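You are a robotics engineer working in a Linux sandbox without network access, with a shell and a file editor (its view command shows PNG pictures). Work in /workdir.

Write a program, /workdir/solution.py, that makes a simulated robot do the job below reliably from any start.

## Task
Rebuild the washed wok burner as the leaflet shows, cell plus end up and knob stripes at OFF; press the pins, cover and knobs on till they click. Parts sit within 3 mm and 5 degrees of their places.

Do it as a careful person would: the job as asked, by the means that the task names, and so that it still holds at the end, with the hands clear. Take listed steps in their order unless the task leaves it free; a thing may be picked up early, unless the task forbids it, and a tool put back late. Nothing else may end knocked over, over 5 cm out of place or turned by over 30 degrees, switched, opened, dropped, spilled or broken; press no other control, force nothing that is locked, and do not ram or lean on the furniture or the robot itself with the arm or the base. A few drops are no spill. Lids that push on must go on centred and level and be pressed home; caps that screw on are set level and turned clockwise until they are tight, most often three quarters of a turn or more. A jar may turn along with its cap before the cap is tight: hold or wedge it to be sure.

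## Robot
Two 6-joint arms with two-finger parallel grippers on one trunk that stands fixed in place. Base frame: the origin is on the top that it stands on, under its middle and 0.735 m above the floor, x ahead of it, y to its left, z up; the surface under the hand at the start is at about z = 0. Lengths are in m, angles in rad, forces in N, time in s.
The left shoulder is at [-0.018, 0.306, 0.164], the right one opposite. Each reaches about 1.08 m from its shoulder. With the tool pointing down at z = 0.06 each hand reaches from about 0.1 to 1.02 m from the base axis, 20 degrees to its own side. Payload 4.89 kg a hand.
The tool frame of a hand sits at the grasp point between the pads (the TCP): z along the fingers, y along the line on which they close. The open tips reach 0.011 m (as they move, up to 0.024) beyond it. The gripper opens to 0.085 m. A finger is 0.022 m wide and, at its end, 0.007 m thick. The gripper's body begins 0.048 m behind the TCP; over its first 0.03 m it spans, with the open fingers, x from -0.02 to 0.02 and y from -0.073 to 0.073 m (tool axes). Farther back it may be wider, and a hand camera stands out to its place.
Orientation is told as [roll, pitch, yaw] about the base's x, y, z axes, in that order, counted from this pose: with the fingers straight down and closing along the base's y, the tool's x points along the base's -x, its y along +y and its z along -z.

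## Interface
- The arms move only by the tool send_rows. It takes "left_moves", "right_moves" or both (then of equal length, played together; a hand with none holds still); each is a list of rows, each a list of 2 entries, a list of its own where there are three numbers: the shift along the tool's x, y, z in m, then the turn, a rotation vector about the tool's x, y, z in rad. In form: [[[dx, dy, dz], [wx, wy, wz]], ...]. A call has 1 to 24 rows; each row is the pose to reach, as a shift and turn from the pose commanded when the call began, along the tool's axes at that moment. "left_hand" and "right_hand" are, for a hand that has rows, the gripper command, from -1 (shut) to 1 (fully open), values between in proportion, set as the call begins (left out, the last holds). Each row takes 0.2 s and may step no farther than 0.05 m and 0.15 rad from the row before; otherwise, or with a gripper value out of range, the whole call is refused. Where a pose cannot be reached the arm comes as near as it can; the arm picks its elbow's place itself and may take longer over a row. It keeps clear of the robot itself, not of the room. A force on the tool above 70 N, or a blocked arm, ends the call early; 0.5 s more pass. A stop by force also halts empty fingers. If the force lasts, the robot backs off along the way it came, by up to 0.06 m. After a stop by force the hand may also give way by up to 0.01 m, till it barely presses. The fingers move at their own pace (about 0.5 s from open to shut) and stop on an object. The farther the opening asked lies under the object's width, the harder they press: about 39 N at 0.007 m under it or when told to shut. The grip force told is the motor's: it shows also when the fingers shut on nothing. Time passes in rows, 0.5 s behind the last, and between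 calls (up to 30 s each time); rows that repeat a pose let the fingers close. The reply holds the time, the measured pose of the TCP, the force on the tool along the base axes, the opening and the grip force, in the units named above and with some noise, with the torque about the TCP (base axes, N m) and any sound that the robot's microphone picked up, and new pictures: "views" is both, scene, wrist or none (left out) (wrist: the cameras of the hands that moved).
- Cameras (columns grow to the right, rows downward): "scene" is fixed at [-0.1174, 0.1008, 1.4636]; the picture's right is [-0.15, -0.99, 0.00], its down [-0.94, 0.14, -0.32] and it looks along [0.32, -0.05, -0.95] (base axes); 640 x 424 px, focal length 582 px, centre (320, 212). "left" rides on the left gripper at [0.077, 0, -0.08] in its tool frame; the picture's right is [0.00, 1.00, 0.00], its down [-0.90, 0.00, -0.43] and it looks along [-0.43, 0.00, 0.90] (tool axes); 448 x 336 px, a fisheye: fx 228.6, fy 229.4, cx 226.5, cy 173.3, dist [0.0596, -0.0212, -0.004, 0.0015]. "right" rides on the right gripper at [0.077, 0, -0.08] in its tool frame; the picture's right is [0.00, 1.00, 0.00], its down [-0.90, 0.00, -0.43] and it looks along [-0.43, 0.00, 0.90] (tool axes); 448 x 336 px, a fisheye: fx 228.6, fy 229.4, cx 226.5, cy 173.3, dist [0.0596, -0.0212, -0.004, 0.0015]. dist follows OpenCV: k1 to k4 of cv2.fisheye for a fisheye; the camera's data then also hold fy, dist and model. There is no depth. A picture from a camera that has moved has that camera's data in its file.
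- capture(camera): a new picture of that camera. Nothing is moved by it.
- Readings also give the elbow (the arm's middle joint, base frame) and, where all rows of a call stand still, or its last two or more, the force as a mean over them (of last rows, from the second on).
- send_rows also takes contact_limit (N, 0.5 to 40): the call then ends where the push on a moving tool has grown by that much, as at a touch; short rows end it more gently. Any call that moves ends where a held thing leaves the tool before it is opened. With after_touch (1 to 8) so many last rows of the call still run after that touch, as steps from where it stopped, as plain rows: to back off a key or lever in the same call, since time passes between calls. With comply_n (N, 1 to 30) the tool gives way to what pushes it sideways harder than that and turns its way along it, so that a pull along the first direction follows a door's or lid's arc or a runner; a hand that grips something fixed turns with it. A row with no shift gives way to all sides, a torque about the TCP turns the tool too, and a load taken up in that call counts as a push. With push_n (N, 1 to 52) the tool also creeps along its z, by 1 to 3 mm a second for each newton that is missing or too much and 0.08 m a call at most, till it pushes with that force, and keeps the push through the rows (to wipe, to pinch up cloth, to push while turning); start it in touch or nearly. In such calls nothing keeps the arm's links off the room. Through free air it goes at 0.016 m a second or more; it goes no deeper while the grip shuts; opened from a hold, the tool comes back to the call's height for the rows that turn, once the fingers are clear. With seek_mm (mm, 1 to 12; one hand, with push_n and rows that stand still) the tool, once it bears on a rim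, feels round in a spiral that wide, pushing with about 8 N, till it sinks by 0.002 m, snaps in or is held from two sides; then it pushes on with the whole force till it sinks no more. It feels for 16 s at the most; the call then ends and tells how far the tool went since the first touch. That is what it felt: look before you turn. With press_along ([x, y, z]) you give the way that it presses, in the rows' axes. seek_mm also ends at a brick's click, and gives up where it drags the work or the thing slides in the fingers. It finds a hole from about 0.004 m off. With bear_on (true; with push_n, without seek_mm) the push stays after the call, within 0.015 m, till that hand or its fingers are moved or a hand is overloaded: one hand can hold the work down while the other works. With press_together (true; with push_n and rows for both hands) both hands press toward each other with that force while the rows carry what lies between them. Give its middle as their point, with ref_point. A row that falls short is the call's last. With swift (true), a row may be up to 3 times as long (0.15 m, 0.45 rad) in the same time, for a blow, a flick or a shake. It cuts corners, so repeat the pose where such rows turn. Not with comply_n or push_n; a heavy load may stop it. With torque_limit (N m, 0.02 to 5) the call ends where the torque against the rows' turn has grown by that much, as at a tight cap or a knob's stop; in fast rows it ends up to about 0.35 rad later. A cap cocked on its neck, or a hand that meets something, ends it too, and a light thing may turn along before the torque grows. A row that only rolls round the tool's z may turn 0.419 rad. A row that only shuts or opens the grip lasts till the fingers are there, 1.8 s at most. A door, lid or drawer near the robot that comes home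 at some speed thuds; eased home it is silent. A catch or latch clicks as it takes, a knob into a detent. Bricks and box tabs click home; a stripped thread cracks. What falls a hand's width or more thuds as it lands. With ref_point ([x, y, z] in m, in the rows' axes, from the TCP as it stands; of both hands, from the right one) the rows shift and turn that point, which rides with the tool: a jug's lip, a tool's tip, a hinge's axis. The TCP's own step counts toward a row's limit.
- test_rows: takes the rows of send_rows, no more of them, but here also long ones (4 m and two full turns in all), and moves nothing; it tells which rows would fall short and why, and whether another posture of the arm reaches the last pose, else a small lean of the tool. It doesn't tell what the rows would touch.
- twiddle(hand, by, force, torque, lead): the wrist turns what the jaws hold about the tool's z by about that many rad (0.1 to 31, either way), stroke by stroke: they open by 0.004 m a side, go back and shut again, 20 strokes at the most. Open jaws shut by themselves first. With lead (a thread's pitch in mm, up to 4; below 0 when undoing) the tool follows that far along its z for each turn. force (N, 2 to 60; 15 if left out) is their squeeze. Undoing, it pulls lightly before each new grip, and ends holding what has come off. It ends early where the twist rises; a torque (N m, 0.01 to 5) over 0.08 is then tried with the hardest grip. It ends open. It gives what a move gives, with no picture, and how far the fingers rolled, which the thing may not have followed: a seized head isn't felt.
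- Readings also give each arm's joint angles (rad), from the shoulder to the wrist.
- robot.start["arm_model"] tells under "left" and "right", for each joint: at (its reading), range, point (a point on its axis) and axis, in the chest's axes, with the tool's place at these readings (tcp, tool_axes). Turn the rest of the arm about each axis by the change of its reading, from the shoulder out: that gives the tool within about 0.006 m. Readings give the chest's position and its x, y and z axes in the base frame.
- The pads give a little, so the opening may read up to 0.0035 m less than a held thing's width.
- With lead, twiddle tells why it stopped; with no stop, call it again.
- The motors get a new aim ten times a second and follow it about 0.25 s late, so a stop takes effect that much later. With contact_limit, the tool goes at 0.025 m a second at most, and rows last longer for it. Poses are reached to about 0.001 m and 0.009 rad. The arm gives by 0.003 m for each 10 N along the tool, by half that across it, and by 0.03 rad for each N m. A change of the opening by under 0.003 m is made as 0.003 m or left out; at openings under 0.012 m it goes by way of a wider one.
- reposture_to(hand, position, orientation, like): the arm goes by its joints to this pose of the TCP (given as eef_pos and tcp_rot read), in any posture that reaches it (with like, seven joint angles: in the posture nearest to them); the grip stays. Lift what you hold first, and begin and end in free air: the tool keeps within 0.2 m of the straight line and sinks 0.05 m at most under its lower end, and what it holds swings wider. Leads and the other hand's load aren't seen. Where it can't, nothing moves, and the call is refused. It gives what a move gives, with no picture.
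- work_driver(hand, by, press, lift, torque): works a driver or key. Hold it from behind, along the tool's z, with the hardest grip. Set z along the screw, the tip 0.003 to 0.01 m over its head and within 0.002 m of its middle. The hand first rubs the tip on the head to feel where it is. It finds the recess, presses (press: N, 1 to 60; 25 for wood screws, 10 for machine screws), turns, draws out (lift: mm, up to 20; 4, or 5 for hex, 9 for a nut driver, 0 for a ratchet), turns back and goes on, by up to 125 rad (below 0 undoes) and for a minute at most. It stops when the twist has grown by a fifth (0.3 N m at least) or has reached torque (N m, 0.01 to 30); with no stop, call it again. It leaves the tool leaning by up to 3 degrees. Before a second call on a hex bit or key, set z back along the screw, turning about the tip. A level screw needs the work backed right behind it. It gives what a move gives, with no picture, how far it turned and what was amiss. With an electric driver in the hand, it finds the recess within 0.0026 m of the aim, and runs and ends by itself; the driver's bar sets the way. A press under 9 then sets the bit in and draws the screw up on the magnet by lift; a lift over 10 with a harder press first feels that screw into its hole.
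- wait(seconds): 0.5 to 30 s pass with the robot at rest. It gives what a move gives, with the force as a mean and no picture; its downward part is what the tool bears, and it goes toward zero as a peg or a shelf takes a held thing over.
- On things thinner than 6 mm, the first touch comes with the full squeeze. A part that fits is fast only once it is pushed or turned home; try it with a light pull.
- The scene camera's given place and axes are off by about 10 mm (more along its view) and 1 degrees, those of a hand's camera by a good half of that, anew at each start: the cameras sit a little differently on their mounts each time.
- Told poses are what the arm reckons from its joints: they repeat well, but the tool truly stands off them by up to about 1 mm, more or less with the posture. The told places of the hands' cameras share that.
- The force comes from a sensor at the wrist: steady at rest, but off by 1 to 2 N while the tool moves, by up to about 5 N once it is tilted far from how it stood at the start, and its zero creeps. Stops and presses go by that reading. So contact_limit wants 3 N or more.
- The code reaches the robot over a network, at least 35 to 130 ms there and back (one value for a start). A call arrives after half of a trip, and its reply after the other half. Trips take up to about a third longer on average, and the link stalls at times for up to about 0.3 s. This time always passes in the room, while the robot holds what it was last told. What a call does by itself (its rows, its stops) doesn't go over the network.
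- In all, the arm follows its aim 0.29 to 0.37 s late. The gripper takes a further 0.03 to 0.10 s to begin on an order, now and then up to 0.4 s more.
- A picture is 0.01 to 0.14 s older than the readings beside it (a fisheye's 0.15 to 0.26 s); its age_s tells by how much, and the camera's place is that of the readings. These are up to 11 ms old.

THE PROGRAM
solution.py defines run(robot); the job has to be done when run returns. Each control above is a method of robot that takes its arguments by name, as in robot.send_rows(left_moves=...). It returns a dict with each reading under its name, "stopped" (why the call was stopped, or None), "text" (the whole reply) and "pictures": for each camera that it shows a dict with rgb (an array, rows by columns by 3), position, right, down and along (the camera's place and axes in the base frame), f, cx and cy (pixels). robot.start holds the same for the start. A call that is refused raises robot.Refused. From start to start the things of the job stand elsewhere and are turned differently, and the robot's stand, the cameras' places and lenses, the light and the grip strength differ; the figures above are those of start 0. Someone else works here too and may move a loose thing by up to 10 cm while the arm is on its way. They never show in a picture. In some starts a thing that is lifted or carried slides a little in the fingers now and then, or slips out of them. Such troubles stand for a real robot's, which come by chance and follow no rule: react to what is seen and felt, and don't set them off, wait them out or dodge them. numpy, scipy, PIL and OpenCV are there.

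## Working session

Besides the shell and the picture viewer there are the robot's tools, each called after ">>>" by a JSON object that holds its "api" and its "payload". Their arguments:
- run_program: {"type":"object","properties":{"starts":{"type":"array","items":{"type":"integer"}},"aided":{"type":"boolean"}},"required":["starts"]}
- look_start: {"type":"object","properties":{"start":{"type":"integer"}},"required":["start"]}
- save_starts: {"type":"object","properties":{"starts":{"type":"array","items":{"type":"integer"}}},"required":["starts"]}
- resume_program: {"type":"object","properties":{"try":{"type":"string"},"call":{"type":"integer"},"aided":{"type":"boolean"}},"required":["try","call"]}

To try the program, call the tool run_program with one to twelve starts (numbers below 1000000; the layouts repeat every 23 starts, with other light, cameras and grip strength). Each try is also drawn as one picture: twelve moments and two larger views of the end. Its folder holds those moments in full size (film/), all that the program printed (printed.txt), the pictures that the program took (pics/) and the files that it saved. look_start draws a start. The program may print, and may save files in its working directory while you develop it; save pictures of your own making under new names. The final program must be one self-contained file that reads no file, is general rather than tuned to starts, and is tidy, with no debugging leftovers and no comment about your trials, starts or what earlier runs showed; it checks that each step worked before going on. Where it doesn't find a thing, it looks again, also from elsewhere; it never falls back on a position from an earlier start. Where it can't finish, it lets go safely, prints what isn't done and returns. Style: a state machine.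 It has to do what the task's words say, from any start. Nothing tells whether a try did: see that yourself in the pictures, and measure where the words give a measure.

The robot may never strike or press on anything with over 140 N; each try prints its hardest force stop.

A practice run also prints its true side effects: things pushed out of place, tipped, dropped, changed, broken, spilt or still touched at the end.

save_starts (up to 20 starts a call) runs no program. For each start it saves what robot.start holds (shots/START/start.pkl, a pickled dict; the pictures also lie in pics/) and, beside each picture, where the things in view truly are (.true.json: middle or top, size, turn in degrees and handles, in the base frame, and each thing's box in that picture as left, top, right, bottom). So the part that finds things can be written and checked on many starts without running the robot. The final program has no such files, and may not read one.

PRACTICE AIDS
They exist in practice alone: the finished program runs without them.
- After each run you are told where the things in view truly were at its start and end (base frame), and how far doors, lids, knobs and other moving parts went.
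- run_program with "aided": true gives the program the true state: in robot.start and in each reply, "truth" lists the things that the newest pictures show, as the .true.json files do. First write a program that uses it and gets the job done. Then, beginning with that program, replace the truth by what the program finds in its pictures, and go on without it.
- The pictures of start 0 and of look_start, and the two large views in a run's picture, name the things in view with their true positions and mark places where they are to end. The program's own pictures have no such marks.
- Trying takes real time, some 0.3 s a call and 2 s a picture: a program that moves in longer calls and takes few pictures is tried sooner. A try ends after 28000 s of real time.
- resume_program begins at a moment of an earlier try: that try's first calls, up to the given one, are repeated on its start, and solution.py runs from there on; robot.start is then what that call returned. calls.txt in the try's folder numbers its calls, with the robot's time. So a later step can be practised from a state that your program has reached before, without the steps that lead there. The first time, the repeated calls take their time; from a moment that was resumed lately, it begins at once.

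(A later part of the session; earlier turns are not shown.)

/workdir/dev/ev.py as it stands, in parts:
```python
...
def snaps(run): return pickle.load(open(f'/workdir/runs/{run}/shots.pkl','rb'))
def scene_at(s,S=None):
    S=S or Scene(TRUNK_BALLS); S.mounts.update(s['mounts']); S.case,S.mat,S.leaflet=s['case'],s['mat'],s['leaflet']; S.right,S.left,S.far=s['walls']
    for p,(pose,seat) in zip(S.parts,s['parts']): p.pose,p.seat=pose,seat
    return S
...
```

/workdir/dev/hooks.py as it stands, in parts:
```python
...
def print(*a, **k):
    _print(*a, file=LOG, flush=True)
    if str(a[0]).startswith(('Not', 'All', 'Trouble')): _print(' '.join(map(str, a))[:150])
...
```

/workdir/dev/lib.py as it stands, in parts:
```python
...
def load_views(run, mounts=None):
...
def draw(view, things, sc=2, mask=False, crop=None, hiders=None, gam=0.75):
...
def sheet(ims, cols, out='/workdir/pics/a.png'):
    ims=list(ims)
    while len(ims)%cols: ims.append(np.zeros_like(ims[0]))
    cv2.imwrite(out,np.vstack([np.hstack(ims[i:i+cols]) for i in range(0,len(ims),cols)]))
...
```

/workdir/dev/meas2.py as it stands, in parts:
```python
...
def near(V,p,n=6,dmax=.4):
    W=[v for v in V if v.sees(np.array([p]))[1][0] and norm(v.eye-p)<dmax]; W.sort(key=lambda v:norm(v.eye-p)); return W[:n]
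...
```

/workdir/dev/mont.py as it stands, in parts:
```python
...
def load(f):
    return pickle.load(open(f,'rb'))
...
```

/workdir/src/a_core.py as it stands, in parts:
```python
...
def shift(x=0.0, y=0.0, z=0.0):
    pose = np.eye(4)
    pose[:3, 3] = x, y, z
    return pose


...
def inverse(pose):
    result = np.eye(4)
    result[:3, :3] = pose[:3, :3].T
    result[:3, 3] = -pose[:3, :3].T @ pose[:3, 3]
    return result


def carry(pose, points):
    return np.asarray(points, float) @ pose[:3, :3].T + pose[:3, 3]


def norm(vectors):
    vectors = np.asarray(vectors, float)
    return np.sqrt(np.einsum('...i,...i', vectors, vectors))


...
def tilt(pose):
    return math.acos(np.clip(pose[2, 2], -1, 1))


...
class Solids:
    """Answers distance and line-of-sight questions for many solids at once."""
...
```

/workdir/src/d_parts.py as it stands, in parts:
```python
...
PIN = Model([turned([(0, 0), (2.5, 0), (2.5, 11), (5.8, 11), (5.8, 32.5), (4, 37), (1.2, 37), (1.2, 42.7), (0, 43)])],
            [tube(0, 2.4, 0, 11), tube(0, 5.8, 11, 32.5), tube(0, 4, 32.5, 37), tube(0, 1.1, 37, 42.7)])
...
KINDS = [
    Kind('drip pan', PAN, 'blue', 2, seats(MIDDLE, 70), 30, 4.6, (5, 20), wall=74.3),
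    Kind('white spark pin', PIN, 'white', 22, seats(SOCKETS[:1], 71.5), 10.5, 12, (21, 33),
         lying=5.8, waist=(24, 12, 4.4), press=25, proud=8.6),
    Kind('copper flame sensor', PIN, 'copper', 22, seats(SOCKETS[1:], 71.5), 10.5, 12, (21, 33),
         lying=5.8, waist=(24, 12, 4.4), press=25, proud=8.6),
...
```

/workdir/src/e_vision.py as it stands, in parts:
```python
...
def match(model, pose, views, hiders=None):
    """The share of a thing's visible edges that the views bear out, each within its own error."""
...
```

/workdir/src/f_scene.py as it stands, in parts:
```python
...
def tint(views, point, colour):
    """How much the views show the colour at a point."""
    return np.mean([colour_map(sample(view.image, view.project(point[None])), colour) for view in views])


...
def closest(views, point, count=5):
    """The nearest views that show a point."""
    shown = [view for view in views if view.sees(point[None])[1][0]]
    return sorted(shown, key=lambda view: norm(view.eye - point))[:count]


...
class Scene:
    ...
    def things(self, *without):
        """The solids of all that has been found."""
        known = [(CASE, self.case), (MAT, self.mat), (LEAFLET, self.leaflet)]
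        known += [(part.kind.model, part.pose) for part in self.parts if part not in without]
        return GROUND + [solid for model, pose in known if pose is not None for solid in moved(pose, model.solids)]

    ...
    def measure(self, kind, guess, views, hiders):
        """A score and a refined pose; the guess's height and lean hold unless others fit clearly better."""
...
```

>>> {"api": "run_program", "payload": {"starts": [33,37,39,38,14,15,17,18,19,20,21,29]}}

```text
start 33: the program ran to its end; ended at 849 s after 439 calls; force stops 0; side effects: none; picture: runs/016_start33/film.png
truly, at the start (base frame, m): wok burner case middle [0.33, 0.101, 0.05], turned -90.0 degrees; blue drip pan middle [0.374, 0.396, 0.01], turned -92.0 degrees; burner head middle [0.183, 0.336, 0.022], turned 94.0 degrees; brass flame ring middle [0.193, 0.535, 0.008], turned -177.0 degrees; brass centre burner middle [0.337, -0.197, 0.019], turned -89.0 degrees; red cell middle [0.337, -0.247, 0.039], turned -89.0 degrees; wok support arm middle [0.422, -0.095, 0.04], turned 1.0 degrees; wok support arm middle [0.422, -0.143, 0.04], turned 1.0 degrees; wok support arm middle [0.423, -0.191, 0.04], turned 1.0 degrees; wok support arm middle [0.423, -0.239, 0.04], turned 1.0 degrees; wok support arm middle [0.424, -0.287, 0.04], turned 1.0 degrees; chrome bezel middle [0.246, -0.093, 0.02], turned -89.0 degrees; chrome bezel middle [0.246, -0.165, 0.02], turned -89.0 degrees; cell cover middle [0.095, -0.055, 0.011], turned 162.0 degrees; white spark pin middle [0.345, -0.37, 0.022], turned 37.0 degrees; black gas knob middle [0.278, -0.234, 0.02], turned 80.0 degrees
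truly, at the end (base frame, m): wok burner case middle [0.33, 0.101, 0.05], turned -90.0 degrees; blue drip pan middle [0.366, 0.101, 0.08], turned -105.0 degrees; burner head middle [0.365, 0.102, 0.092], turned 68.0 degrees; brass flame ring middle [0.366, 0.102, 0.1], turned 80.0 degrees; brass centre burner middle [0.365, 0.102, 0.117], turned -62.0 degrees; wok support arm middle [0.46, 0.103, 0.102], turned 0.0 degrees; wok support arm middle [0.395, 0.012, 0.102], turned -71.0 degrees; wok support arm middle [0.29, 0.047, 0.102], turned -144.0 degrees; wok support arm middle [0.288, 0.157, 0.102], turned 145.0 degrees; wok support arm middle [0.393, 0.191, 0.102], turned 72.0 degrees; chrome bezel middle [0.209, 0.009, 0.075], turned -60.0 degrees; chrome bezel middle [0.208, 0.086, 0.075], turned -46.0 degrees; cell cover middle [0.213, 0.199, 0.086], turned -152.0 degrees; white spark pin middle [0.346, 0.16, 0.093], turned 118.0 degrees; black gas knob middle [0.209, 0.085, 0.091], turned -89.0 degrees; copper flame sensor middle [0.347, 0.043, 0.093], turned 109.0 degrees
Trouble with the cell: the hand was stopped: stopped in row 5 (left hand): the held thing left the tool; the commanded pose is now the measured one
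Trouble with the knob: it is no longer where it was
All parts are in place.

start 37: the program ran to its end; ended at 672 s after 383 calls; force stops 0; side effects: none; picture: runs/016_start37/film.png
truly, at the start (base frame, m): wok burner case middle [0.344, 0.17, 0.05], turned -86.0 degrees; blue drip pan middle [0.412, 0.484, 0.01], turned -88.0 degrees; burner head middle [0.23, 0.423, 0.022], turned -92.0 degrees; brass flame ring middle [0.169, 0.611, 0.008], turned -126.0 degrees; brass centre burner middle [0.349, -0.145, 0.019], turned -92.0 degrees; red cell middle [0.337, -0.205, 0.039], turned 128.0 degrees; wok support arm middle [0.439, -0.048, 0.04], turned -2.0 degrees; wok support arm middle [0.437, -0.096, 0.04], turned -2.0 degrees; wok support arm middle [0.436, -0.144, 0.04], turned -2.0 degrees; wok support arm middle [0.434, -0.192, 0.04], turned -2.0 degrees; wok support arm middle [0.432, -0.24, 0.04], turned -2.0 degrees; chrome bezel middle [0.264, -0.037, 0.02], turned -92.0 degrees; chrome bezel middle [0.261, -0.109, 0.02], turned -92.0 degrees; cell cover middle [0.406, -0.366, 0.011], turned 109.0 degrees; white spark pin middle [0.502, -0.062, 0.03], turned -99.0 degrees; black gas knob middle [0.27, -0.184, 0.02], turned 52.0 degrees
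truly, at the end (base frame, m): wok burner case middle [0.344, 0.17, 0.05], turned -86.0 degrees; blue drip pan middle [0.379, 0.172, 0.08], turned -144.0 degrees; burner head middle [0.378, 0.173, 0.092], turned -115.0 degrees; brass flame ring middle [0.377, 0.172, 0.1], turned 112.0 degrees; brass centre burner middle [0.379, 0.172, 0.117], turned -60.0 degrees; wok support arm middle [0.473, 0.179, 0.102], turned 4.0 degrees; wok support arm middle [0.306, 0.111, 0.102], turned -140.0 degrees; wok support arm middle [0.298, 0.223, 0.102], turned 148.0 degrees; wok support arm middle [0.414, 0.084, 0.102], turned -68.0 degrees; wok support arm middle [0.401, 0.265, 0.102], turned 77.0 degrees; chrome bezel middle [0.229, 0.07, 0.075], turned -86.0 degrees; chrome bezel middle [0.223, 0.146, 0.075], turned -87.0 degrees; cell cover middle [0.22, 0.259, 0.086], turned 163.0 degrees; white spark pin middle [0.356, 0.23, 0.093], turned -81.0 degrees; black gas knob middle [0.229, 0.069, 0.091], turned -86.0 degrees; copper flame sensor middle [0.364, 0.113, 0.093], turned 81.0 degrees
All parts are in place.

start 39: the program ran to its end; ended at 898 s after 454 calls; force stops 0; side effects: none; picture: runs/016_start39/film.png
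truly, at the start (base frame, m): wok burner case middle [0.351, 0.171, 0.05], turned -89.0 degrees; blue drip pan middle [0.428, 0.45, 0.01], turned -90.0 degrees; burner head middle [0.215, 0.39, 0.022], turned -69.0 degrees; brass flame ring middle [0.231, 0.559, 0.008], turned -35.0 degrees; brass centre burner middle [0.231, -0.085, 0.019], turned 97.0 degrees; red cell middle [0.247, -0.212, 0.039], turned -94.0 degrees; wok support arm middle [0.344, -0.068, 0.04], turned -4.0 degrees; wok support arm middle [0.34, -0.116, 0.04], turned -4.0 degrees; wok support arm middle [0.337, -0.164, 0.04], turned -4.0 degrees; wok support arm middle [0.333, -0.212, 0.04], turned -4.0 degrees; wok support arm middle [0.329, -0.26, 0.04], turned -4.0 degrees; chrome bezel middle [0.169, -0.051, 0.02], turned -94.0 degrees; chrome bezel middle [0.163, -0.123, 0.02], turned -94.0 degrees; cell cover middle [0.43, -0.051, 0.015], turned -149.0 degrees; white spark pin middle [0.483, -0.299, 0.022], turned 20.0 degrees; black gas knob middle [0.158, -0.19, 0.02], turned -59.0 degrees
truly, at the end (base frame, m): wok burner case middle [0.351, 0.171, 0.05], turned -89.0 degrees; blue drip pan middle [0.385, 0.171, 0.08], turned -133.0 degrees; burner head middle [0.385, 0.171, 0.092], turned -96.0 degrees; brass flame ring middle [0.386, 0.171, 0.1], turned -142.0 degrees; brass centre burner middle [0.385, 0.171, 0.117], turned 133.0 degrees; wok support arm middle [0.311, 0.115, 0.102], turned -143.0 degrees; wok support arm middle [0.416, 0.083, 0.102], turned -71.0 degrees; wok support arm middle [0.31, 0.226, 0.102], turned 145.0 degrees; wok support arm middle [0.414, 0.263, 0.102], turned 73.0 degrees; wok support arm middle [0.481, 0.173, 0.102], turned 1.0 degrees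; chrome bezel middle [0.231, 0.077, 0.075], turned -43.0 degrees; chrome bezel middle [0.229, 0.155, 0.075], turned -15.0 degrees; cell cover middle [0.233, 0.267, 0.086], turned -115.0 degrees; white spark pin middle [0.366, 0.23, 0.093], turned 65.0 degrees; black gas knob middle [0.23, 0.077, 0.091], turned -89.0 degrees; copper flame sensor middle [0.368, 0.113, 0.093], turned -89.0 degrees
All parts are in place.

start 38: the program ran to its end; ended at 756 s after 397 calls; force stops 0; side effects: none; picture: runs/016_start38/film.png
truly, at the start (base frame, m): wok burner case middle [0.34, -0.145, 0.05], turned -91.0 degrees; blue drip pan middle [0.38, 0.173, 0.01], turned -100.0 degrees; burner head middle [0.134, 0.112, 0.022], turned -140.0 degrees; brass flame ring middle [0.177, 0.295, 0.008], turned 89.0 degrees; brass centre burner middle [0.302, -0.452, 0.019], turned 84.0 degrees; red cell middle [0.316, -0.521, 0.039], turned -93.0 degrees; wok support arm middle [0.411, -0.375, 0.04], turned -3.0 degrees; wok support arm middle [0.408, -0.423, 0.04], turned -3.0 degrees; wok support arm middle [0.405, -0.471, 0.04], turned -3.0 degrees; wok support arm middle [0.402, -0.519, 0.04], turned -3.0 degrees; wok support arm middle [0.399, -0.567, 0.04], turned -3.0 degrees; chrome bezel middle [0.235, -0.361, 0.02], turned -93.0 degrees; chrome bezel middle [0.231, -0.433, 0.02], turned -93.0 degrees; cell cover middle [0.63, -0.32, 0.011], turned -110.0 degrees; white spark pin middle [0.15, -0.548, 0.022], turned 37.0 degrees; black gas knob middle [0.227, -0.501, 0.02], turned -58.0 degrees
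truly, at the end (base frame, m): wok burner case middle [0.34, -0.145, 0.05], turned -91.0 degrees; blue drip pan middle [0.375, -0.146, 0.08], turned -136.0 degrees; burner head middle [0.375, -0.145, 0.092], turned 177.0 degrees; brass flame ring middle [0.375, -0.146, 0.1], turned 31.0 degrees; brass centre burner middle [0.376, -0.146, 0.117], turned 142.0 degrees; wok support arm middle [0.47, -0.148, 0.102], turned -1.0 degrees; wok support arm middle [0.406, -0.058, 0.102], turned 71.0 degrees; wok support arm middle [0.3, -0.089, 0.102], turned 143.0 degrees; wok support arm middle [0.298, -0.2, 0.102], turned -145.0 degrees; wok support arm middle [0.402, -0.236, 0.102], turned -73.0 degrees; chrome bezel middle [0.218, -0.157, 0.075], turned -89.0 degrees; chrome bezel middle [0.215, -0.235, 0.075], turned -104.0 degrees; cell cover middle [0.225, -0.045, 0.086], turned -53.0 degrees; black gas knob middle [0.216, -0.235, 0.091], turned -91.0 degrees; copper flame sensor middle [0.355, -0.204, 0.093], turned -20.0 degrees; black gas knob middle [0.218, -0.158, 0.091], turned -91.0 degrees
Trouble with the flame ring: the right arm was stopped on its way: out of reach
All parts are in place.

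start 14: the program ran to its end; ended at 1328 s after 553 calls; force stops 0; side effects: none; picture: runs/016_start14/film.png
truly, at the start (base frame, m): wok burner case middle [0.344, 0.17, 0.05], turned -86.0 degrees; blue drip pan middle [0.412, 0.484, 0.01], turned -88.0 degrees; burner head middle [0.23, 0.423, 0.022], turned -92.0 degrees; brass flame ring middle [0.169, 0.611, 0.008], turned -126.0 degrees; brass centre burner middle [0.349, -0.145, 0.019], turned -92.0 degrees; red cell middle [0.337, -0.205, 0.039], turned 128.0 degrees; wok support arm middle [0.439, -0.048, 0.04], turned -2.0 degrees; wok support arm middle [0.437, -0.096, 0.04], turned -2.0 degrees; wok support arm middle [0.435, -0.144, 0.04], turned -2.0 degrees; wok support arm middle [0.434, -0.192, 0.04], turned -2.0 degrees; wok support arm middle [0.432, -0.24, 0.04], turned -2.0 degrees; chrome bezel middle [0.264, -0.037, 0.02], turned -92.0 degrees; chrome bezel middle [0.261, -0.109, 0.02], turned -92.0 degrees; cell cover middle [0.406, -0.366, 0.011], turned 109.0 degrees; white spark pin middle [0.502, -0.062, 0.03], turned -99.0 degrees; black gas knob middle [0.27, -0.184, 0.02], turned 52.0 degrees
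truly, at the end (base frame, m): wok burner case middle [0.344, 0.17, 0.05], turned -86.0 degrees; blue drip pan middle [0.378, 0.17, 0.08], turned -143.0 degrees; burner head middle [0.379, 0.173, 0.092], turned -87.0 degrees; brass flame ring middle [0.379, 0.172, 0.1], turned 103.0 degrees; brass centre burner middle [0.378, 0.172, 0.117], turned -59.0 degrees; red cell middle [0.341, -0.197, 0.039], turned 130.0 degrees; wok support arm middle [0.44, -0.038, 0.04], turned 0.0 degrees; wok support arm middle [0.402, 0.264, 0.102], turned 76.0 degrees; wok support arm middle [0.407, -0.044, 0.033], turned -1.0 degrees; wok support arm middle [0.437, -0.178, 0.04], turned -1.0 degrees; wok support arm middle [0.473, 0.179, 0.102], turned 4.0 degrees; chrome bezel middle [0.263, -0.031, 0.02], turned -91.0 degrees; chrome bezel middle [0.262, -0.103, 0.02], turned -90.0 degrees; cell cover middle [0.406, -0.366, 0.011], turned 109.0 degrees; black gas knob middle [0.273, -0.178, 0.02], turned 54.0 degrees; black gas knob middle [0.228, -0.244, 0.02], turned 58.0 degrees
Trouble with the burner head: the hand was stopped: stopped in row 5 (right hand): the held thing left the tool; the commanded pose is now the measure
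Trouble made: dropped support arm
Trouble with the support arm: dropped
Trouble made: dropped support arm
Trouble with the support arm: dropped
Trouble made: dropped support arm
Trouble with the support arm: dropped
Trouble made: dropped support arm
Trouble with the support arm: dropped
Trouble with the support arm: it did not go in
Trouble with the support arm: the right arm was stopped on its way: stopped in row 11 (right hand): the held thing left the tool; the commanded pose i
Trouble with the support arm: the fingers met something on their way down
Trouble with the support arm: the fingers met something on their way down
Trouble with the support arm: the fingers met something on their way down
Trouble with the support arm: it is no longer where it was
Trouble with the support arm: the fingers did not close on it
Trouble with the support arm: there is no way to grip it
Trouble with the support arm: it was not found
Not done: support arm, support arm, support arm, cell, cell cover, bezel, bezel, knob, knob

start 15: the program ran to its end; ended at 1005 s after 528 calls; force stops 0; side effects: none; picture: runs/016_start15/film.png
truly, at the start (base frame, m): wok burner case middle [0.34, -0.145, 0.05], turned -91.0 degrees; blue drip pan middle [0.38, 0.173, 0.01], turned -100.0 degrees; burner head middle [0.134, 0.112, 0.022], turned -140.0 degrees; brass flame ring middle [0.177, 0.295, 0.008], turned 89.0 degrees; brass centre burner middle [0.302, -0.452, 0.019], turned 84.0 degrees; red cell middle [0.316, -0.521, 0.039], turned -93.0 degrees; wok support arm middle [0.411, -0.375, 0.04], turned -3.0 degrees; wok support arm middle [0.408, -0.423, 0.04], turned -3.0 degrees; wok support arm middle [0.405, -0.471, 0.04], turned -3.0 degrees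; wok support arm middle [0.402, -0.519, 0.04], turned -3.0 degrees; wok support arm middle [0.399, -0.567, 0.04], turned -3.0 degrees; chrome bezel middle [0.235, -0.361, 0.02], turned -93.0 degrees; chrome bezel middle [0.231, -0.433, 0.02], turned -93.0 degrees; cell cover middle [0.63, -0.32, 0.011], turned -110.0 degrees; white spark pin middle [0.15, -0.548, 0.022], turned 37.0 degrees; black gas knob middle [0.227, -0.501, 0.02], turned -58.0 degrees
truly, at the end (base frame, m): wok burner case middle [0.34, -0.145, 0.05], turned -91.0 degrees; blue drip pan middle [0.374, -0.147, 0.08], turned -135.0 degrees; burner head middle [0.375, -0.146, 0.092], turned 161.0 degrees; brass flame ring middle [0.375, -0.146, 0.1], turned 72.0 degrees; brass centre burner middle [0.375, -0.146, 0.117], turned 104.0 degrees; wok support arm middle [0.296, -0.2, 0.102], turned -146.0 degrees; wok support arm middle [0.469, -0.148, 0.102], turned -2.0 degrees; wok support arm middle [0.3, -0.088, 0.102], turned 142.0 degrees; wok support arm middle [0.402, -0.236, 0.102], turned -73.0 degrees; wok support arm middle [0.406, -0.057, 0.102], turned 71.0 degrees; chrome bezel middle [0.218, -0.157, 0.075], turned -86.0 degrees; chrome bezel middle [0.216, -0.234, 0.075], turned -106.0 degrees; cell cover middle [0.225, -0.045, 0.086], turned -64.0 degrees; black gas knob middle [0.218, -0.158, 0.091], turned -91.0 degrees; copper flame sensor middle [0.355, -0.204, 0.093], turned -18.0 degrees; black gas knob middle [0.216, -0.235, 0.091], turned -91.0 degrees
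Trouble made: dropped drip pan
Trouble with the drip pan: dropped
Trouble made: dropped burner head
Trouble with the burner head: dropped
Trouble made: dropped flame ring
Trouble with the flame ring: dropped
Trouble with the flame ring: it is no longer where it was
Trouble made: dropped centre burner
Trouble with the centre burner: dropped
Trouble made: dropped support arm
Trouble with the support arm: dropped
Trouble made: dropped support arm
Trouble with the support arm: dropped
Trouble made: dropped cell cover
Trouble with the cell cover: dropped
Trouble made: dropped bezel
Trouble with the bezel: dropped
All parts are in place.

start 17: the program ran to its end; ended at 831 s after 475 calls; force stops 0; side effects: none; picture: runs/016_start17/film.png
truly, at the start (base frame, m): wok burner case middle [0.351, 0.101, 0.05], turned -91.0 degrees; blue drip pan middle [0.399, 0.386, 0.01], turned -95.0 degrees; burner head middle [0.106, 0.223, 0.022], turned -80.0 degrees; brass flame ring middle [0.179, 0.513, 0.008], turned 178.0 degrees; brass centre burner middle [0.302, -0.167, 0.019], turned 11.0 degrees; red cell middle [0.329, -0.241, 0.039], turned -90.0 degrees; wok support arm middle [0.414, -0.09, 0.04], turned 0.0 degrees; wok support arm middle [0.415, -0.138, 0.04], turned 0.0 degrees; wok support arm middle [0.415, -0.186, 0.04], turned 0.0 degrees; wok support arm middle [0.415, -0.234, 0.04], turned 0.0 degrees; wok support arm middle [0.415, -0.282, 0.04], turned 0.0 degrees; chrome bezel middle [0.238, -0.086, 0.02], turned -90.0 degrees; chrome bezel middle [0.239, -0.158, 0.02], turned -90.0 degrees; cell cover middle [0.593, -0.291, 0.011], turned -180.0 degrees; white spark pin middle [0.368, -0.347, 0.022], turned 149.0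 degrees; black gas knob middle [0.187, -0.218, 0.017], turned -15.0 degrees
truly, at the end (base frame, m): wok burner case middle [0.351, 0.101, 0.05], turned -91.0 degrees; blue drip pan middle [0.388, 0.101, 0.08], turned -107.0 degrees; burner head middle [0.386, 0.1, 0.092], turned -65.0 degrees; brass flame ring middle [0.386, 0.1, 0.1], turned 75.0 degrees; brass centre burner middle [0.386, 0.101, 0.117], turned 40.0 degrees; red cell middle [0.235, 0.201, 0.059], turned -75.0 degrees; wok support arm middle [0.309, 0.046, 0.102], turned -145.0 degrees; wok support arm middle [0.31, 0.157, 0.102], turned 143.0 degrees; wok support arm middle [0.48, 0.1, 0.102], turned -1.0 degrees; wok support arm middle [0.415, 0.011, 0.102], turned -73.0 degrees; wok support arm middle [0.416, 0.191, 0.102], turned 72.0 degrees; chrome bezel middle [0.229, 0.011, 0.075], turned -89.0 degrees; chrome bezel middle [0.229, 0.088, 0.075], turned -61.0 degrees; cell cover middle [0.235, 0.2, 0.086], turned -139.0 degrees; white spark pin middle [0.367, 0.16, 0.093], turned -152.0 degrees; black gas knob middle [0.228, 0.01, 0.091], turned -90.0 degrees
Trouble made: dropped white spark pin
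Trouble with the white spark pin: dropped
Trouble made: dropped copper flame sensor
Trouble with the copper flame sensor: dropped
Trouble with the support arm: the hand was stopped: stopped in row 5 (left hand): the held thing left the tool; the commanded pose is now the measured
Trouble made: dropped cell
Trouble with the cell: dropped
Trouble made: dropped cell cover
Trouble with the cell cover: dropped
All parts are in place.

start 18: the program ran to its end; ended at 1264 s after 632 calls; force stops 0; side effects: none; picture: runs/016_start18/film.png
truly, at the start (base frame, m): wok burner case middle [0.305, 0.063, 0.05], turned -84.0 degrees; blue drip pan middle [0.428, 0.35, 0.01], turned -90.0 degrees; burner head middle [0.163, 0.296, 0.022], turned 9.0 degrees; brass flame ring middle [0.233, 0.501, 0.008], turned -156.0 degrees; brass centre burner middle [0.328, -0.245, 0.019], turned -90.0 degrees; red cell middle [0.328, -0.295, 0.039], turned -90.0 degrees; wok support arm middle [0.414, -0.144, 0.04], turned 0.0 degrees; wok support arm middle [0.414, -0.192, 0.04], turned 0.0 degrees; wok support arm middle [0.414, -0.24, 0.04], turned 0.0 degrees; wok support arm middle [0.414, -0.288, 0.04], turned 0.0 degrees; wok support arm middle [0.414, -0.336, 0.04], turned 0.0 degrees; chrome bezel middle [0.238, -0.14, 0.02], turned -90.0 degrees; chrome bezel middle [0.238, -0.212, 0.02], turned -90.0 degrees; cell cover middle [0.065, -0.262, 0.011], turned -24.0 degrees; white spark pin middle [0.25, -0.35, 0.03], turned 6.0 degrees; black gas knob middle [0.238, -0.28, 0.02], turned -55.0 degrees
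truly, at the end (base frame, m): wok burner case middle [0.305, 0.063, 0.05], turned -84.0 degrees; blue drip pan middle [0.339, 0.067, 0.08], turned -102.0 degrees; burner head middle [0.339, 0.066, 0.092], turned -8.0 degrees; brass flame ring middle [0.339, 0.066, 0.1], turned 107.0 degrees; brass centre burner middle [0.34, 0.066, 0.117], turned -65.0 degrees; wok support arm middle [0.359, 0.159, 0.102], turned 79.0 degrees; wok support arm middle [0.434, 0.077, 0.102], turned 6.0 degrees; wok support arm middle [0.269, 0.003, 0.102], turned -138.0 degrees; wok support arm middle [0.258, 0.113, 0.102], turned 150.0 degrees; wok support arm middle [0.379, -0.02, 0.102], turned -66.0 degrees; chrome bezel middle [0.186, 0.035, 0.075], turned -54.0 degrees; chrome bezel middle [0.194, -0.042, 0.075], turned -54.0 degrees; cell cover middle [0.178, 0.147, 0.086], turned -106.0 degrees; white spark pin middle [0.314, 0.123, 0.093], turned 69.0 degrees; black gas knob middle [0.185, 0.034, 0.091], turned -84.0 degrees; copper flame sensor middle [0.327, 0.006, 0.093], turned -164.0 degrees
Trouble with the flame ring: the left arm was stopped on its way: stopped in row 9 (left hand): the held thing left the tool; the commanded pose is no
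Trouble made: dropped support arm
Trouble with the support arm: dropped
Trouble made: dropped support arm
Trouble with the support arm: dropped
Trouble made: dropped support arm
Trouble with the support arm: dropped
Trouble made: dropped support arm
Trouble with the support arm: dropped
Trouble with the support arm: the hand was stopped: stopped in row 5 (left hand): the held thing left the tool; the commanded pose is now the measured
Trouble with the support arm: it was not found
Trouble made: dropped knob
Trouble with the knob: dropped
All parts are in place.

start 19: the program ran to its end; ended at 917 s after 534 calls; force stops 0; side effects: none; picture: runs/016_start19/film.png
truly, at the start (base frame, m): wok burner case middle [0.338, 0.062, 0.05], turned -95.0 degrees; blue drip pan middle [0.411, 0.343, 0.01], turned -92.0 degrees; burner head middle [0.21, 0.329, 0.022], turned -114.0 degrees; brass flame ring middle [0.306, 0.536, 0.008], turned -7.0 degrees; brass centre burner middle [0.33, -0.222, 0.019], turned -17.0 degrees; red cell middle [0.328, -0.295, 0.039], turned -90.0 degrees; wok support arm middle [0.414, -0.144, 0.04], turned 0.0 degrees; wok support arm middle [0.414, -0.192, 0.04], turned 0.0 degrees; wok support arm middle [0.414, -0.24, 0.04], turned 0.0 degrees; wok support arm middle [0.414, -0.288, 0.04], turned 0.0 degrees; wok support arm middle [0.414, -0.336, 0.04], turned 0.0 degrees; chrome bezel middle [0.238, -0.14, 0.02], turned -90.0 degrees; chrome bezel middle [0.238, -0.212, 0.02], turned -90.0 degrees; cell cover middle [0.534, -0.183, 0.011], turned 68.0 degrees; white spark pin middle [0.16, -0.241, 0.022], turned 8.0 degrees; black gas knob middle [0.238, -0.28, 0.02], turned -55.0 degrees
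truly, at the end (base frame, m): wok burner case middle [0.338, 0.062, 0.05], turned -95.0 degrees; blue drip pan middle [0.373, 0.058, 0.08], turned -113.0 degrees; burner head middle [0.372, 0.059, 0.092], turned -155.0 degrees; brass flame ring middle [0.373, 0.059, 0.1], turned -48.0 degrees; brass centre burner middle [0.373, 0.059, 0.117], turned -10.0 degrees; wok support arm middle [0.411, 0.145, 0.102], turned 67.0 degrees; wok support arm middle [0.467, 0.049, 0.102], turned -5.0 degrees; wok support arm middle [0.292, 0.01, 0.102], turned -149.0 degrees; wok support arm middle [0.394, -0.033, 0.102], turned -77.0 degrees; wok support arm middle [0.301, 0.122, 0.102], turned 139.0 degrees; chrome bezel middle [0.209, -0.019, 0.075], turned -82.0 degrees; chrome bezel middle [0.215, 0.058, 0.075], turned -106.0 degrees; cell cover middle [0.231, 0.17, 0.086], turned 75.0 degrees; white spark pin middle [0.359, 0.119, 0.093], turned 30.0 degrees; black gas knob middle [0.215, 0.058, 0.091], turned -96.0 degrees; copper flame sensor middle [0.349, 0.002, 0.093], turned -65.0 degrees
Trouble with the drip pan: the hand was stopped: stopped in row 5 (right hand): the held thing left the tool; the commanded pose is now the measured o
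Trouble made: dropped drip pan
Trouble with the drip pan: dropped
Trouble made: dropped burner head
Trouble with the burner head: dropped
Trouble with the burner head: it did not go in
Trouble made: dropped flame ring
Trouble with the flame ring: dropped
Trouble made: dropped centre burner
Trouble with the centre burner: dropped
Trouble made: dropped support arm
Trouble with the support arm: dropped
Trouble made: dropped support arm
Trouble with the support arm: dropped
Trouble made: dropped cell cover
Trouble with the cell cover: dropped
Trouble made: dropped bezel
Trouble with the bezel: dropped
All parts are in place.

start 20: the program ran to its end; ended at 1818 s after 825 calls; force stops 0; side effects: none; picture: runs/016_start20/film.png
truly, at the start (base frame, m): wok burner case middle [0.346, -0.136, 0.05], turned -87.0 degrees; blue drip pan middle [0.424, 0.163, 0.01], turned -90.0 degrees; burner head middle [0.242, 0.085, 0.022], turned -89.0 degrees; brass flame ring middle [0.084, 0.14, 0.008], turned -106.0 degrees; brass centre burner middle [0.351, -0.447, 0.019], turned -90.0 degrees; red cell middle [0.351, -0.497, 0.039], turned -90.0 degrees; wok support arm middle [0.437, -0.346, 0.04], turned 0.0 degrees; wok support arm middle [0.437, -0.394, 0.04], turned 0.0 degrees; wok support arm middle [0.437, -0.442, 0.04], turned 0.0 degrees; wok support arm middle [0.437, -0.49, 0.04], turned 0.0 degrees; wok support arm middle [0.437, -0.538, 0.04], turned 0.0 degrees; chrome bezel middle [0.261, -0.342, 0.02], turned -90.0 degrees; chrome bezel middle [0.261, -0.414, 0.02], turned -90.0 degrees; cell cover middle [0.401, -0.585, 0.017], turned 18.0 degrees; white spark pin middle [0.215, -0.548, 0.022], turned 178.0 degrees; black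 gas knob middle [0.261, -0.482, 0.02], turned -55.0 degrees
truly, at the end (base frame, m): wok burner case middle [0.346, -0.136, 0.05], turned -87.0 degrees; blue drip pan middle [0.381, -0.133, 0.08], turned -114.0 degrees; burner head middle [0.381, -0.134, 0.092], turned -125.0 degrees; brass flame ring middle [0.381, -0.134, 0.1], turned -167.0 degrees; brass centre burner middle [0.381, -0.134, 0.117], turned -24.0 degrees; wok support arm middle [0.475, -0.128, 0.102], turned 4.0 degrees; wok support arm middle [0.416, -0.222, 0.102], turned -68.0 degrees; wok support arm middle [0.308, -0.193, 0.102], turned -140.0 degrees; wok support arm middle [0.404, -0.043, 0.102], turned 75.0 degrees; wok support arm middle [0.301, -0.082, 0.102], turned 147.0 degrees; chrome bezel middle [0.225, -0.158, 0.075], turned -56.0 degrees; chrome bezel middle [0.23, -0.235, 0.075], turned -71.0 degrees; cell cover middle [0.224, -0.045, 0.086], turned 116.0 degrees; black gas knob middle [0.261, -0.482, 0.02], turned -55.0 degrees; black gas knob middle [0.263, -0.642, 0.012], turned -118.0 degrees
Trouble made: dropped support arm
Trouble with the support arm: dropped
Trouble made: dropped support arm
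Trouble with the support arm: dropped
Trouble made: dropped support arm
Trouble with the support arm: dropped
Trouble made: dropped support arm
Trouble with the support arm: dropped
Trouble with the support arm: the right arm was stopped on its way: stopped in row 5 (right hand): the held thing left the tool; the commanded pose is
Trouble made: dropped knob
Trouble with the knob: dropped
Trouble with the knob: it was not found
Trouble with the knob: it was not found
Trouble with the knob: it was not found
Not done: knob, knob

start 21: the program ran to its end; ended at 1403 s after 505 calls; force stops 0; side effects: none; picture: runs/016_start21/film.png
truly, at the start (base frame, m): wok burner case middle [0.327, -0.143, 0.05], turned -94.0 degrees; blue drip pan middle [0.385, 0.148, 0.01], turned -86.0 degrees; burner head middle [0.169, 0.134, 0.022], turned -100.0 degrees; brass flame ring middle [0.261, 0.356, 0.008], turned 136.0 degrees; brass centre burner middle [0.328, -0.445, 0.019], turned -90.0 degrees; red cell middle [0.328, -0.495, 0.039], turned -90.0 degrees; wok support arm middle [0.414, -0.344, 0.04], turned 0.0 degrees; wok support arm middle [0.414, -0.392, 0.04], turned 0.0 degrees; wok support arm middle [0.414, -0.44, 0.04], turned 0.0 degrees; wok support arm middle [0.414, -0.488, 0.04], turned 0.0 degrees; wok support arm middle [0.414, -0.536, 0.04], turned 0.0 degrees; chrome bezel middle [0.238, -0.34, 0.02], turned -90.0 degrees; chrome bezel middle [0.238, -0.412, 0.02], turned -90.0 degrees; cell cover middle [0.448, -0.591, 0.015], turned 170.0 degrees; white spark pin middle [0.395, -0.621, 0.022], turned -156.0 degrees; black gas knob middle [0.238, -0.48, 0.02], turned -55.0 degrees
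truly, at the end (base frame, m): wok burner case middle [0.327, -0.143, 0.05], turned -94.0 degrees; blue drip pan middle [0.363, -0.145, 0.08], turned -111.0 degrees; burner head middle [0.169, 0.134, 0.022], turned -100.0 degrees; brass flame ring middle [0.261, 0.356, 0.008], turned 136.0 degrees; brass centre burner middle [0.328, -0.445, 0.019], turned -90.0 degrees; red cell middle [0.328, -0.495, 0.039], turned -90.0 degrees; wok support arm middle [0.414, -0.344, 0.04], turned 0.0 degrees; wok support arm middle [0.414, -0.392, 0.04], turned 0.0 degrees; wok support arm middle [0.414, -0.44, 0.04], turned 0.0 degrees; wok support arm middle [0.414, -0.488, 0.04], turned 0.0 degrees; wok support arm middle [0.414, -0.536, 0.04], turned 0.0 degrees; chrome bezel middle [0.238, -0.34, 0.02], turned -90.0 degrees; chrome bezel middle [0.238, -0.412, 0.02], turned -90.0 degrees; cell cover middle [0.448, -0.591, 0.015], turned 170.0 degrees; white spark pin middle [0.347, -0.085, 0.093], turned -80.0 degrees; black gas knob middle [0.238, -0.48, 0.02], turned -55.0 degrees
Trouble made: dropped white spark pin
Trouble with the white spark pin: dropped
Trouble with the copper flame sensor: it was not found
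Trouble with the copper flame sensor: it was not found
Trouble with the copper flame sensor: it was not found
Not done: copper flame sensor, burner head, flame ring, centre burner, support arm, support arm, support arm, support arm, support arm, cell, cell cov

start 29: the program ran to its end; ended at 1206 s after 545 calls; force stops 0; side effects: none; picture: runs/016_start29/film.png
truly, at the start (base frame, m): wok burner case middle [0.297, 0.066, 0.05], turned -94.0 degrees; blue drip pan middle [0.428, 0.35, 0.01], turned -90.0 degrees; burner head middle [0.173, 0.288, 0.022], turned -101.0 degrees; brass flame ring middle [0.225, 0.493, 0.008], turned -60.0 degrees; brass centre burner middle [0.27, -0.219, 0.019], turned -66.0 degrees; red cell middle [0.28, -0.293, 0.039], turned -92.0 degrees; wok support arm middle [0.371, -0.145, 0.04], turned -2.0 degrees; wok support arm middle [0.37, -0.193, 0.04], turned -2.0 degrees; wok support arm middle [0.368, -0.241, 0.04], turned -2.0 degrees; wok support arm middle [0.367, -0.289, 0.04], turned -2.0 degrees; wok support arm middle [0.365, -0.337, 0.04], turned -2.0 degrees; chrome bezel middle [0.196, -0.135, 0.02], turned -92.0 degrees; chrome bezel middle [0.193, -0.207, 0.02], turned -92.0 degrees; cell cover middle [0.513, -0.395, 0.011], turned 115.0 degrees; white spark pin middle [0.518, -0.155, 0.022], turned -176.0 degrees; black gas knob middle [0.191, -0.275, 0.02], turned -57.0 degrees
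truly, at the end (base frame, m): wok burner case middle [0.297, 0.066, 0.05], turned -94.0 degrees; blue drip pan middle [0.332, 0.063, 0.08], turned -93.0 degrees; burner head middle [0.333, 0.063, 0.092], turned -115.0 degrees; brass flame ring middle [0.333, 0.063, 0.1], turned -142.0 degrees; brass centre burner middle [0.333, 0.063, 0.117], turned -40.0 degrees; red cell middle [0.187, 0.172, 0.059], turned -87.0 degrees; wok support arm middle [0.251, 0.013, 0.102], turned -148.0 degrees; wok support arm middle [0.356, -0.029, 0.102], turned -76.0 degrees; wok support arm middle [0.367, 0.152, 0.102], turned 68.0 degrees; wok support arm middle [0.26, 0.124, 0.102], turned 140.0 degrees; wok support arm middle [0.426, 0.057, 0.102], turned -4.0 degrees; chrome bezel middle [0.175, 0.059, 0.075], turned -64.0 degrees; chrome bezel middle [0.169, -0.018, 0.075], turned -49.0 degrees; cell cover middle [0.187, 0.172, 0.086], turned -134.0 degrees; white spark pin middle [0.317, 0.123, 0.093], turned -2.0 degrees; black gas knob middle [0.174, 0.06, 0.091], turned -94.0 degrees
Trouble made: dropped white spark pin
Trouble with the white spark pin: dropped
Trouble with the white spark pin: there is no way to grip it
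Trouble with the white spark pin: there is no way to grip it
Trouble with the white spark pin: it is no longer where it was
Trouble with the white spark pin: there is no way to grip it
Trouble with the white spark pin: there is no way to grip it
Trouble with the white spark pin: there is no way to grip it
Trouble made: dropped copper flame sensor
Trouble with the copper flame sensor: dropped
Trouble with the flame ring: the hand was stopped: stopped in row 5 (left hand): the held thing left the tool; the commanded pose is now the measured 
Trouble made: dropped cell
Trouble with the cell: dropped
Trouble with the cell cover: it is no longer where it was
Trouble made: dropped cell cover
Trouble with the cell cover: dropped
All parts are in place.
```

```bash
cd /workdir; grep -n "copper\|Trouble" runs/016_start21/trace.txt | cut -c1-120 | head -40; python3 - <<'EOF'
import json,glob
for f in glob.glob('/workdir/shots/21/pics/*.true.json'):
    print(f[-22:],[(t['name'],t['centre']) for t in json.load(open(f))['things'] if 'copper' in t['name'] or 'white' in t['name']])
EOF
```

```text
55:    copper flame sensor 0.51 [ 480. -506.   29.] 0.04 
71:    copper flame sensor 0.49 [ 480. -506.   29.] 0.04 
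116:   copper flame sensor None
175:Trouble made: dropped white spark pin
176:Trouble with the white spark pin: dropped
225:    Next: copper flame sensor
303:Trouble with the copper flame sensor: it was not found
356:    copper flame sensor 0.48 [ 480. -506.   30.] 0.02 
372:    copper flame sensor 0.54 [ 480. -506.   30.] 0.0 TAKEN
410:   copper flame sensor None
426:    Next: copper flame sensor
438:    copper flame sensor 0.44 [ 480. -505.   26.] 0.21 
439:    copper flame sensor 0.44 [ 480. -505.   26.] 0.21 
456:    copper flame sensor 0.43 [ 481. -505.   28.] 0.21 
457:    copper flame sensor 0.43 [ 481. -505.   28.] 0.21 
458:    copper flame sensor 0.44 [ 480. -505.   28.] 0.23 
459:    copper flame sensor 0.43 [ 481. -505.   27.] 0.3 
460:    copper flame sensor 0.44 [ 480. -505.   28.] 0.23 
461:    copper flame sensor 0.43 [ 481. -505.   27.] 0.3 
486:    copper flame sensor 0.46 [ 481. -505.   28.] 0.21 
487:    copper flame sensor 0.46 [ 481. -505.   28.] 0.21 
512:    copper flame sensor 0.46 [ 481. -505.   28.] 0.21 
513:    copper flame sensor 0.46 [ 481. -505.   28.] 0.21 
514:Trouble with the copper flame sensor: it was not found
611:   copper flame sensor None
627:    Next: copper flame sensor
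729:Trouble with the copper flame sensor: it was not found
731:Not done: copper flame sensor, burner head, flame ring, centre burner, support arm, support arm, support arm, suppor
cs/000_scene.true.json [('white spark pin', [0.395, -0.621, 0.022])]
cs/000_right.true.json [('white spark pin', [0.395, -0.621, 0.022])]
ics/000_left.true.json [('white spark pin', [0.395, -0.621, 0.022])]
```

View /workdir/runs/016_start21/film/11_1403s.png

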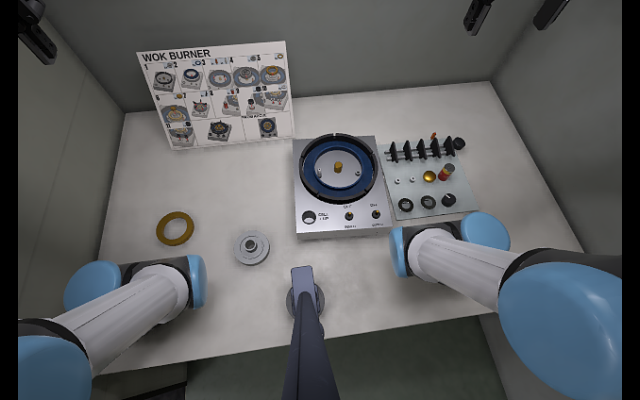

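```bash
cd /workdir && cat > /tmp/t.py <<'EOF'
exec(open('/workdir/dev/ev.py').read())
run='016_start21'; SN=snaps(run); S=scene_at(SN[60]); V,_=load_views(run,S.mounts); V=V[:72]
pt=np.array([.480,-.506,.029]); near=closest(V,pt,8); H=Solids(S.things()); kind=KINDS[2]
print(carry(inverse(S.mat),pt))
sc,pose=S.measure(kind,shift(.48,-.506,.008),near[:5],H); print(sc,pose[:3,3],tilt(pose))
print([ (round(match(PIN,pose,[v],H),2),round(norm(v.eye-pt),2)) for v in near], tint(near,pt,'copper'))
sheet([draw(v,[],6,crop=(pt,300)) for v in near[:4]]+[draw(v,[(PIN,pose)],6,crop=(pt,300),hiders=H) for v in near[:4]],4)
EOF
python3 /tmp/t.py
```

```text
[ 0.066 -0.065  0.029]
0.6645071400469513 [ 0.48  -0.505  0.008] 0.0
[(np.float64(0.68), np.float64(0.13)), (np.float64(0.52), np.float64(0.16)), (np.float64(0.58), np.float64(0.18)), (np.float64(0.63), np.float64(0.19)), (np.float64(0.48), np.float64(0.2)), (np.float64(0.66), np.float64(0.22)), (np.float64(0.59), np.float64(0.22)), (np.float64(0.68), np.float64(0.22))] 1.0
```

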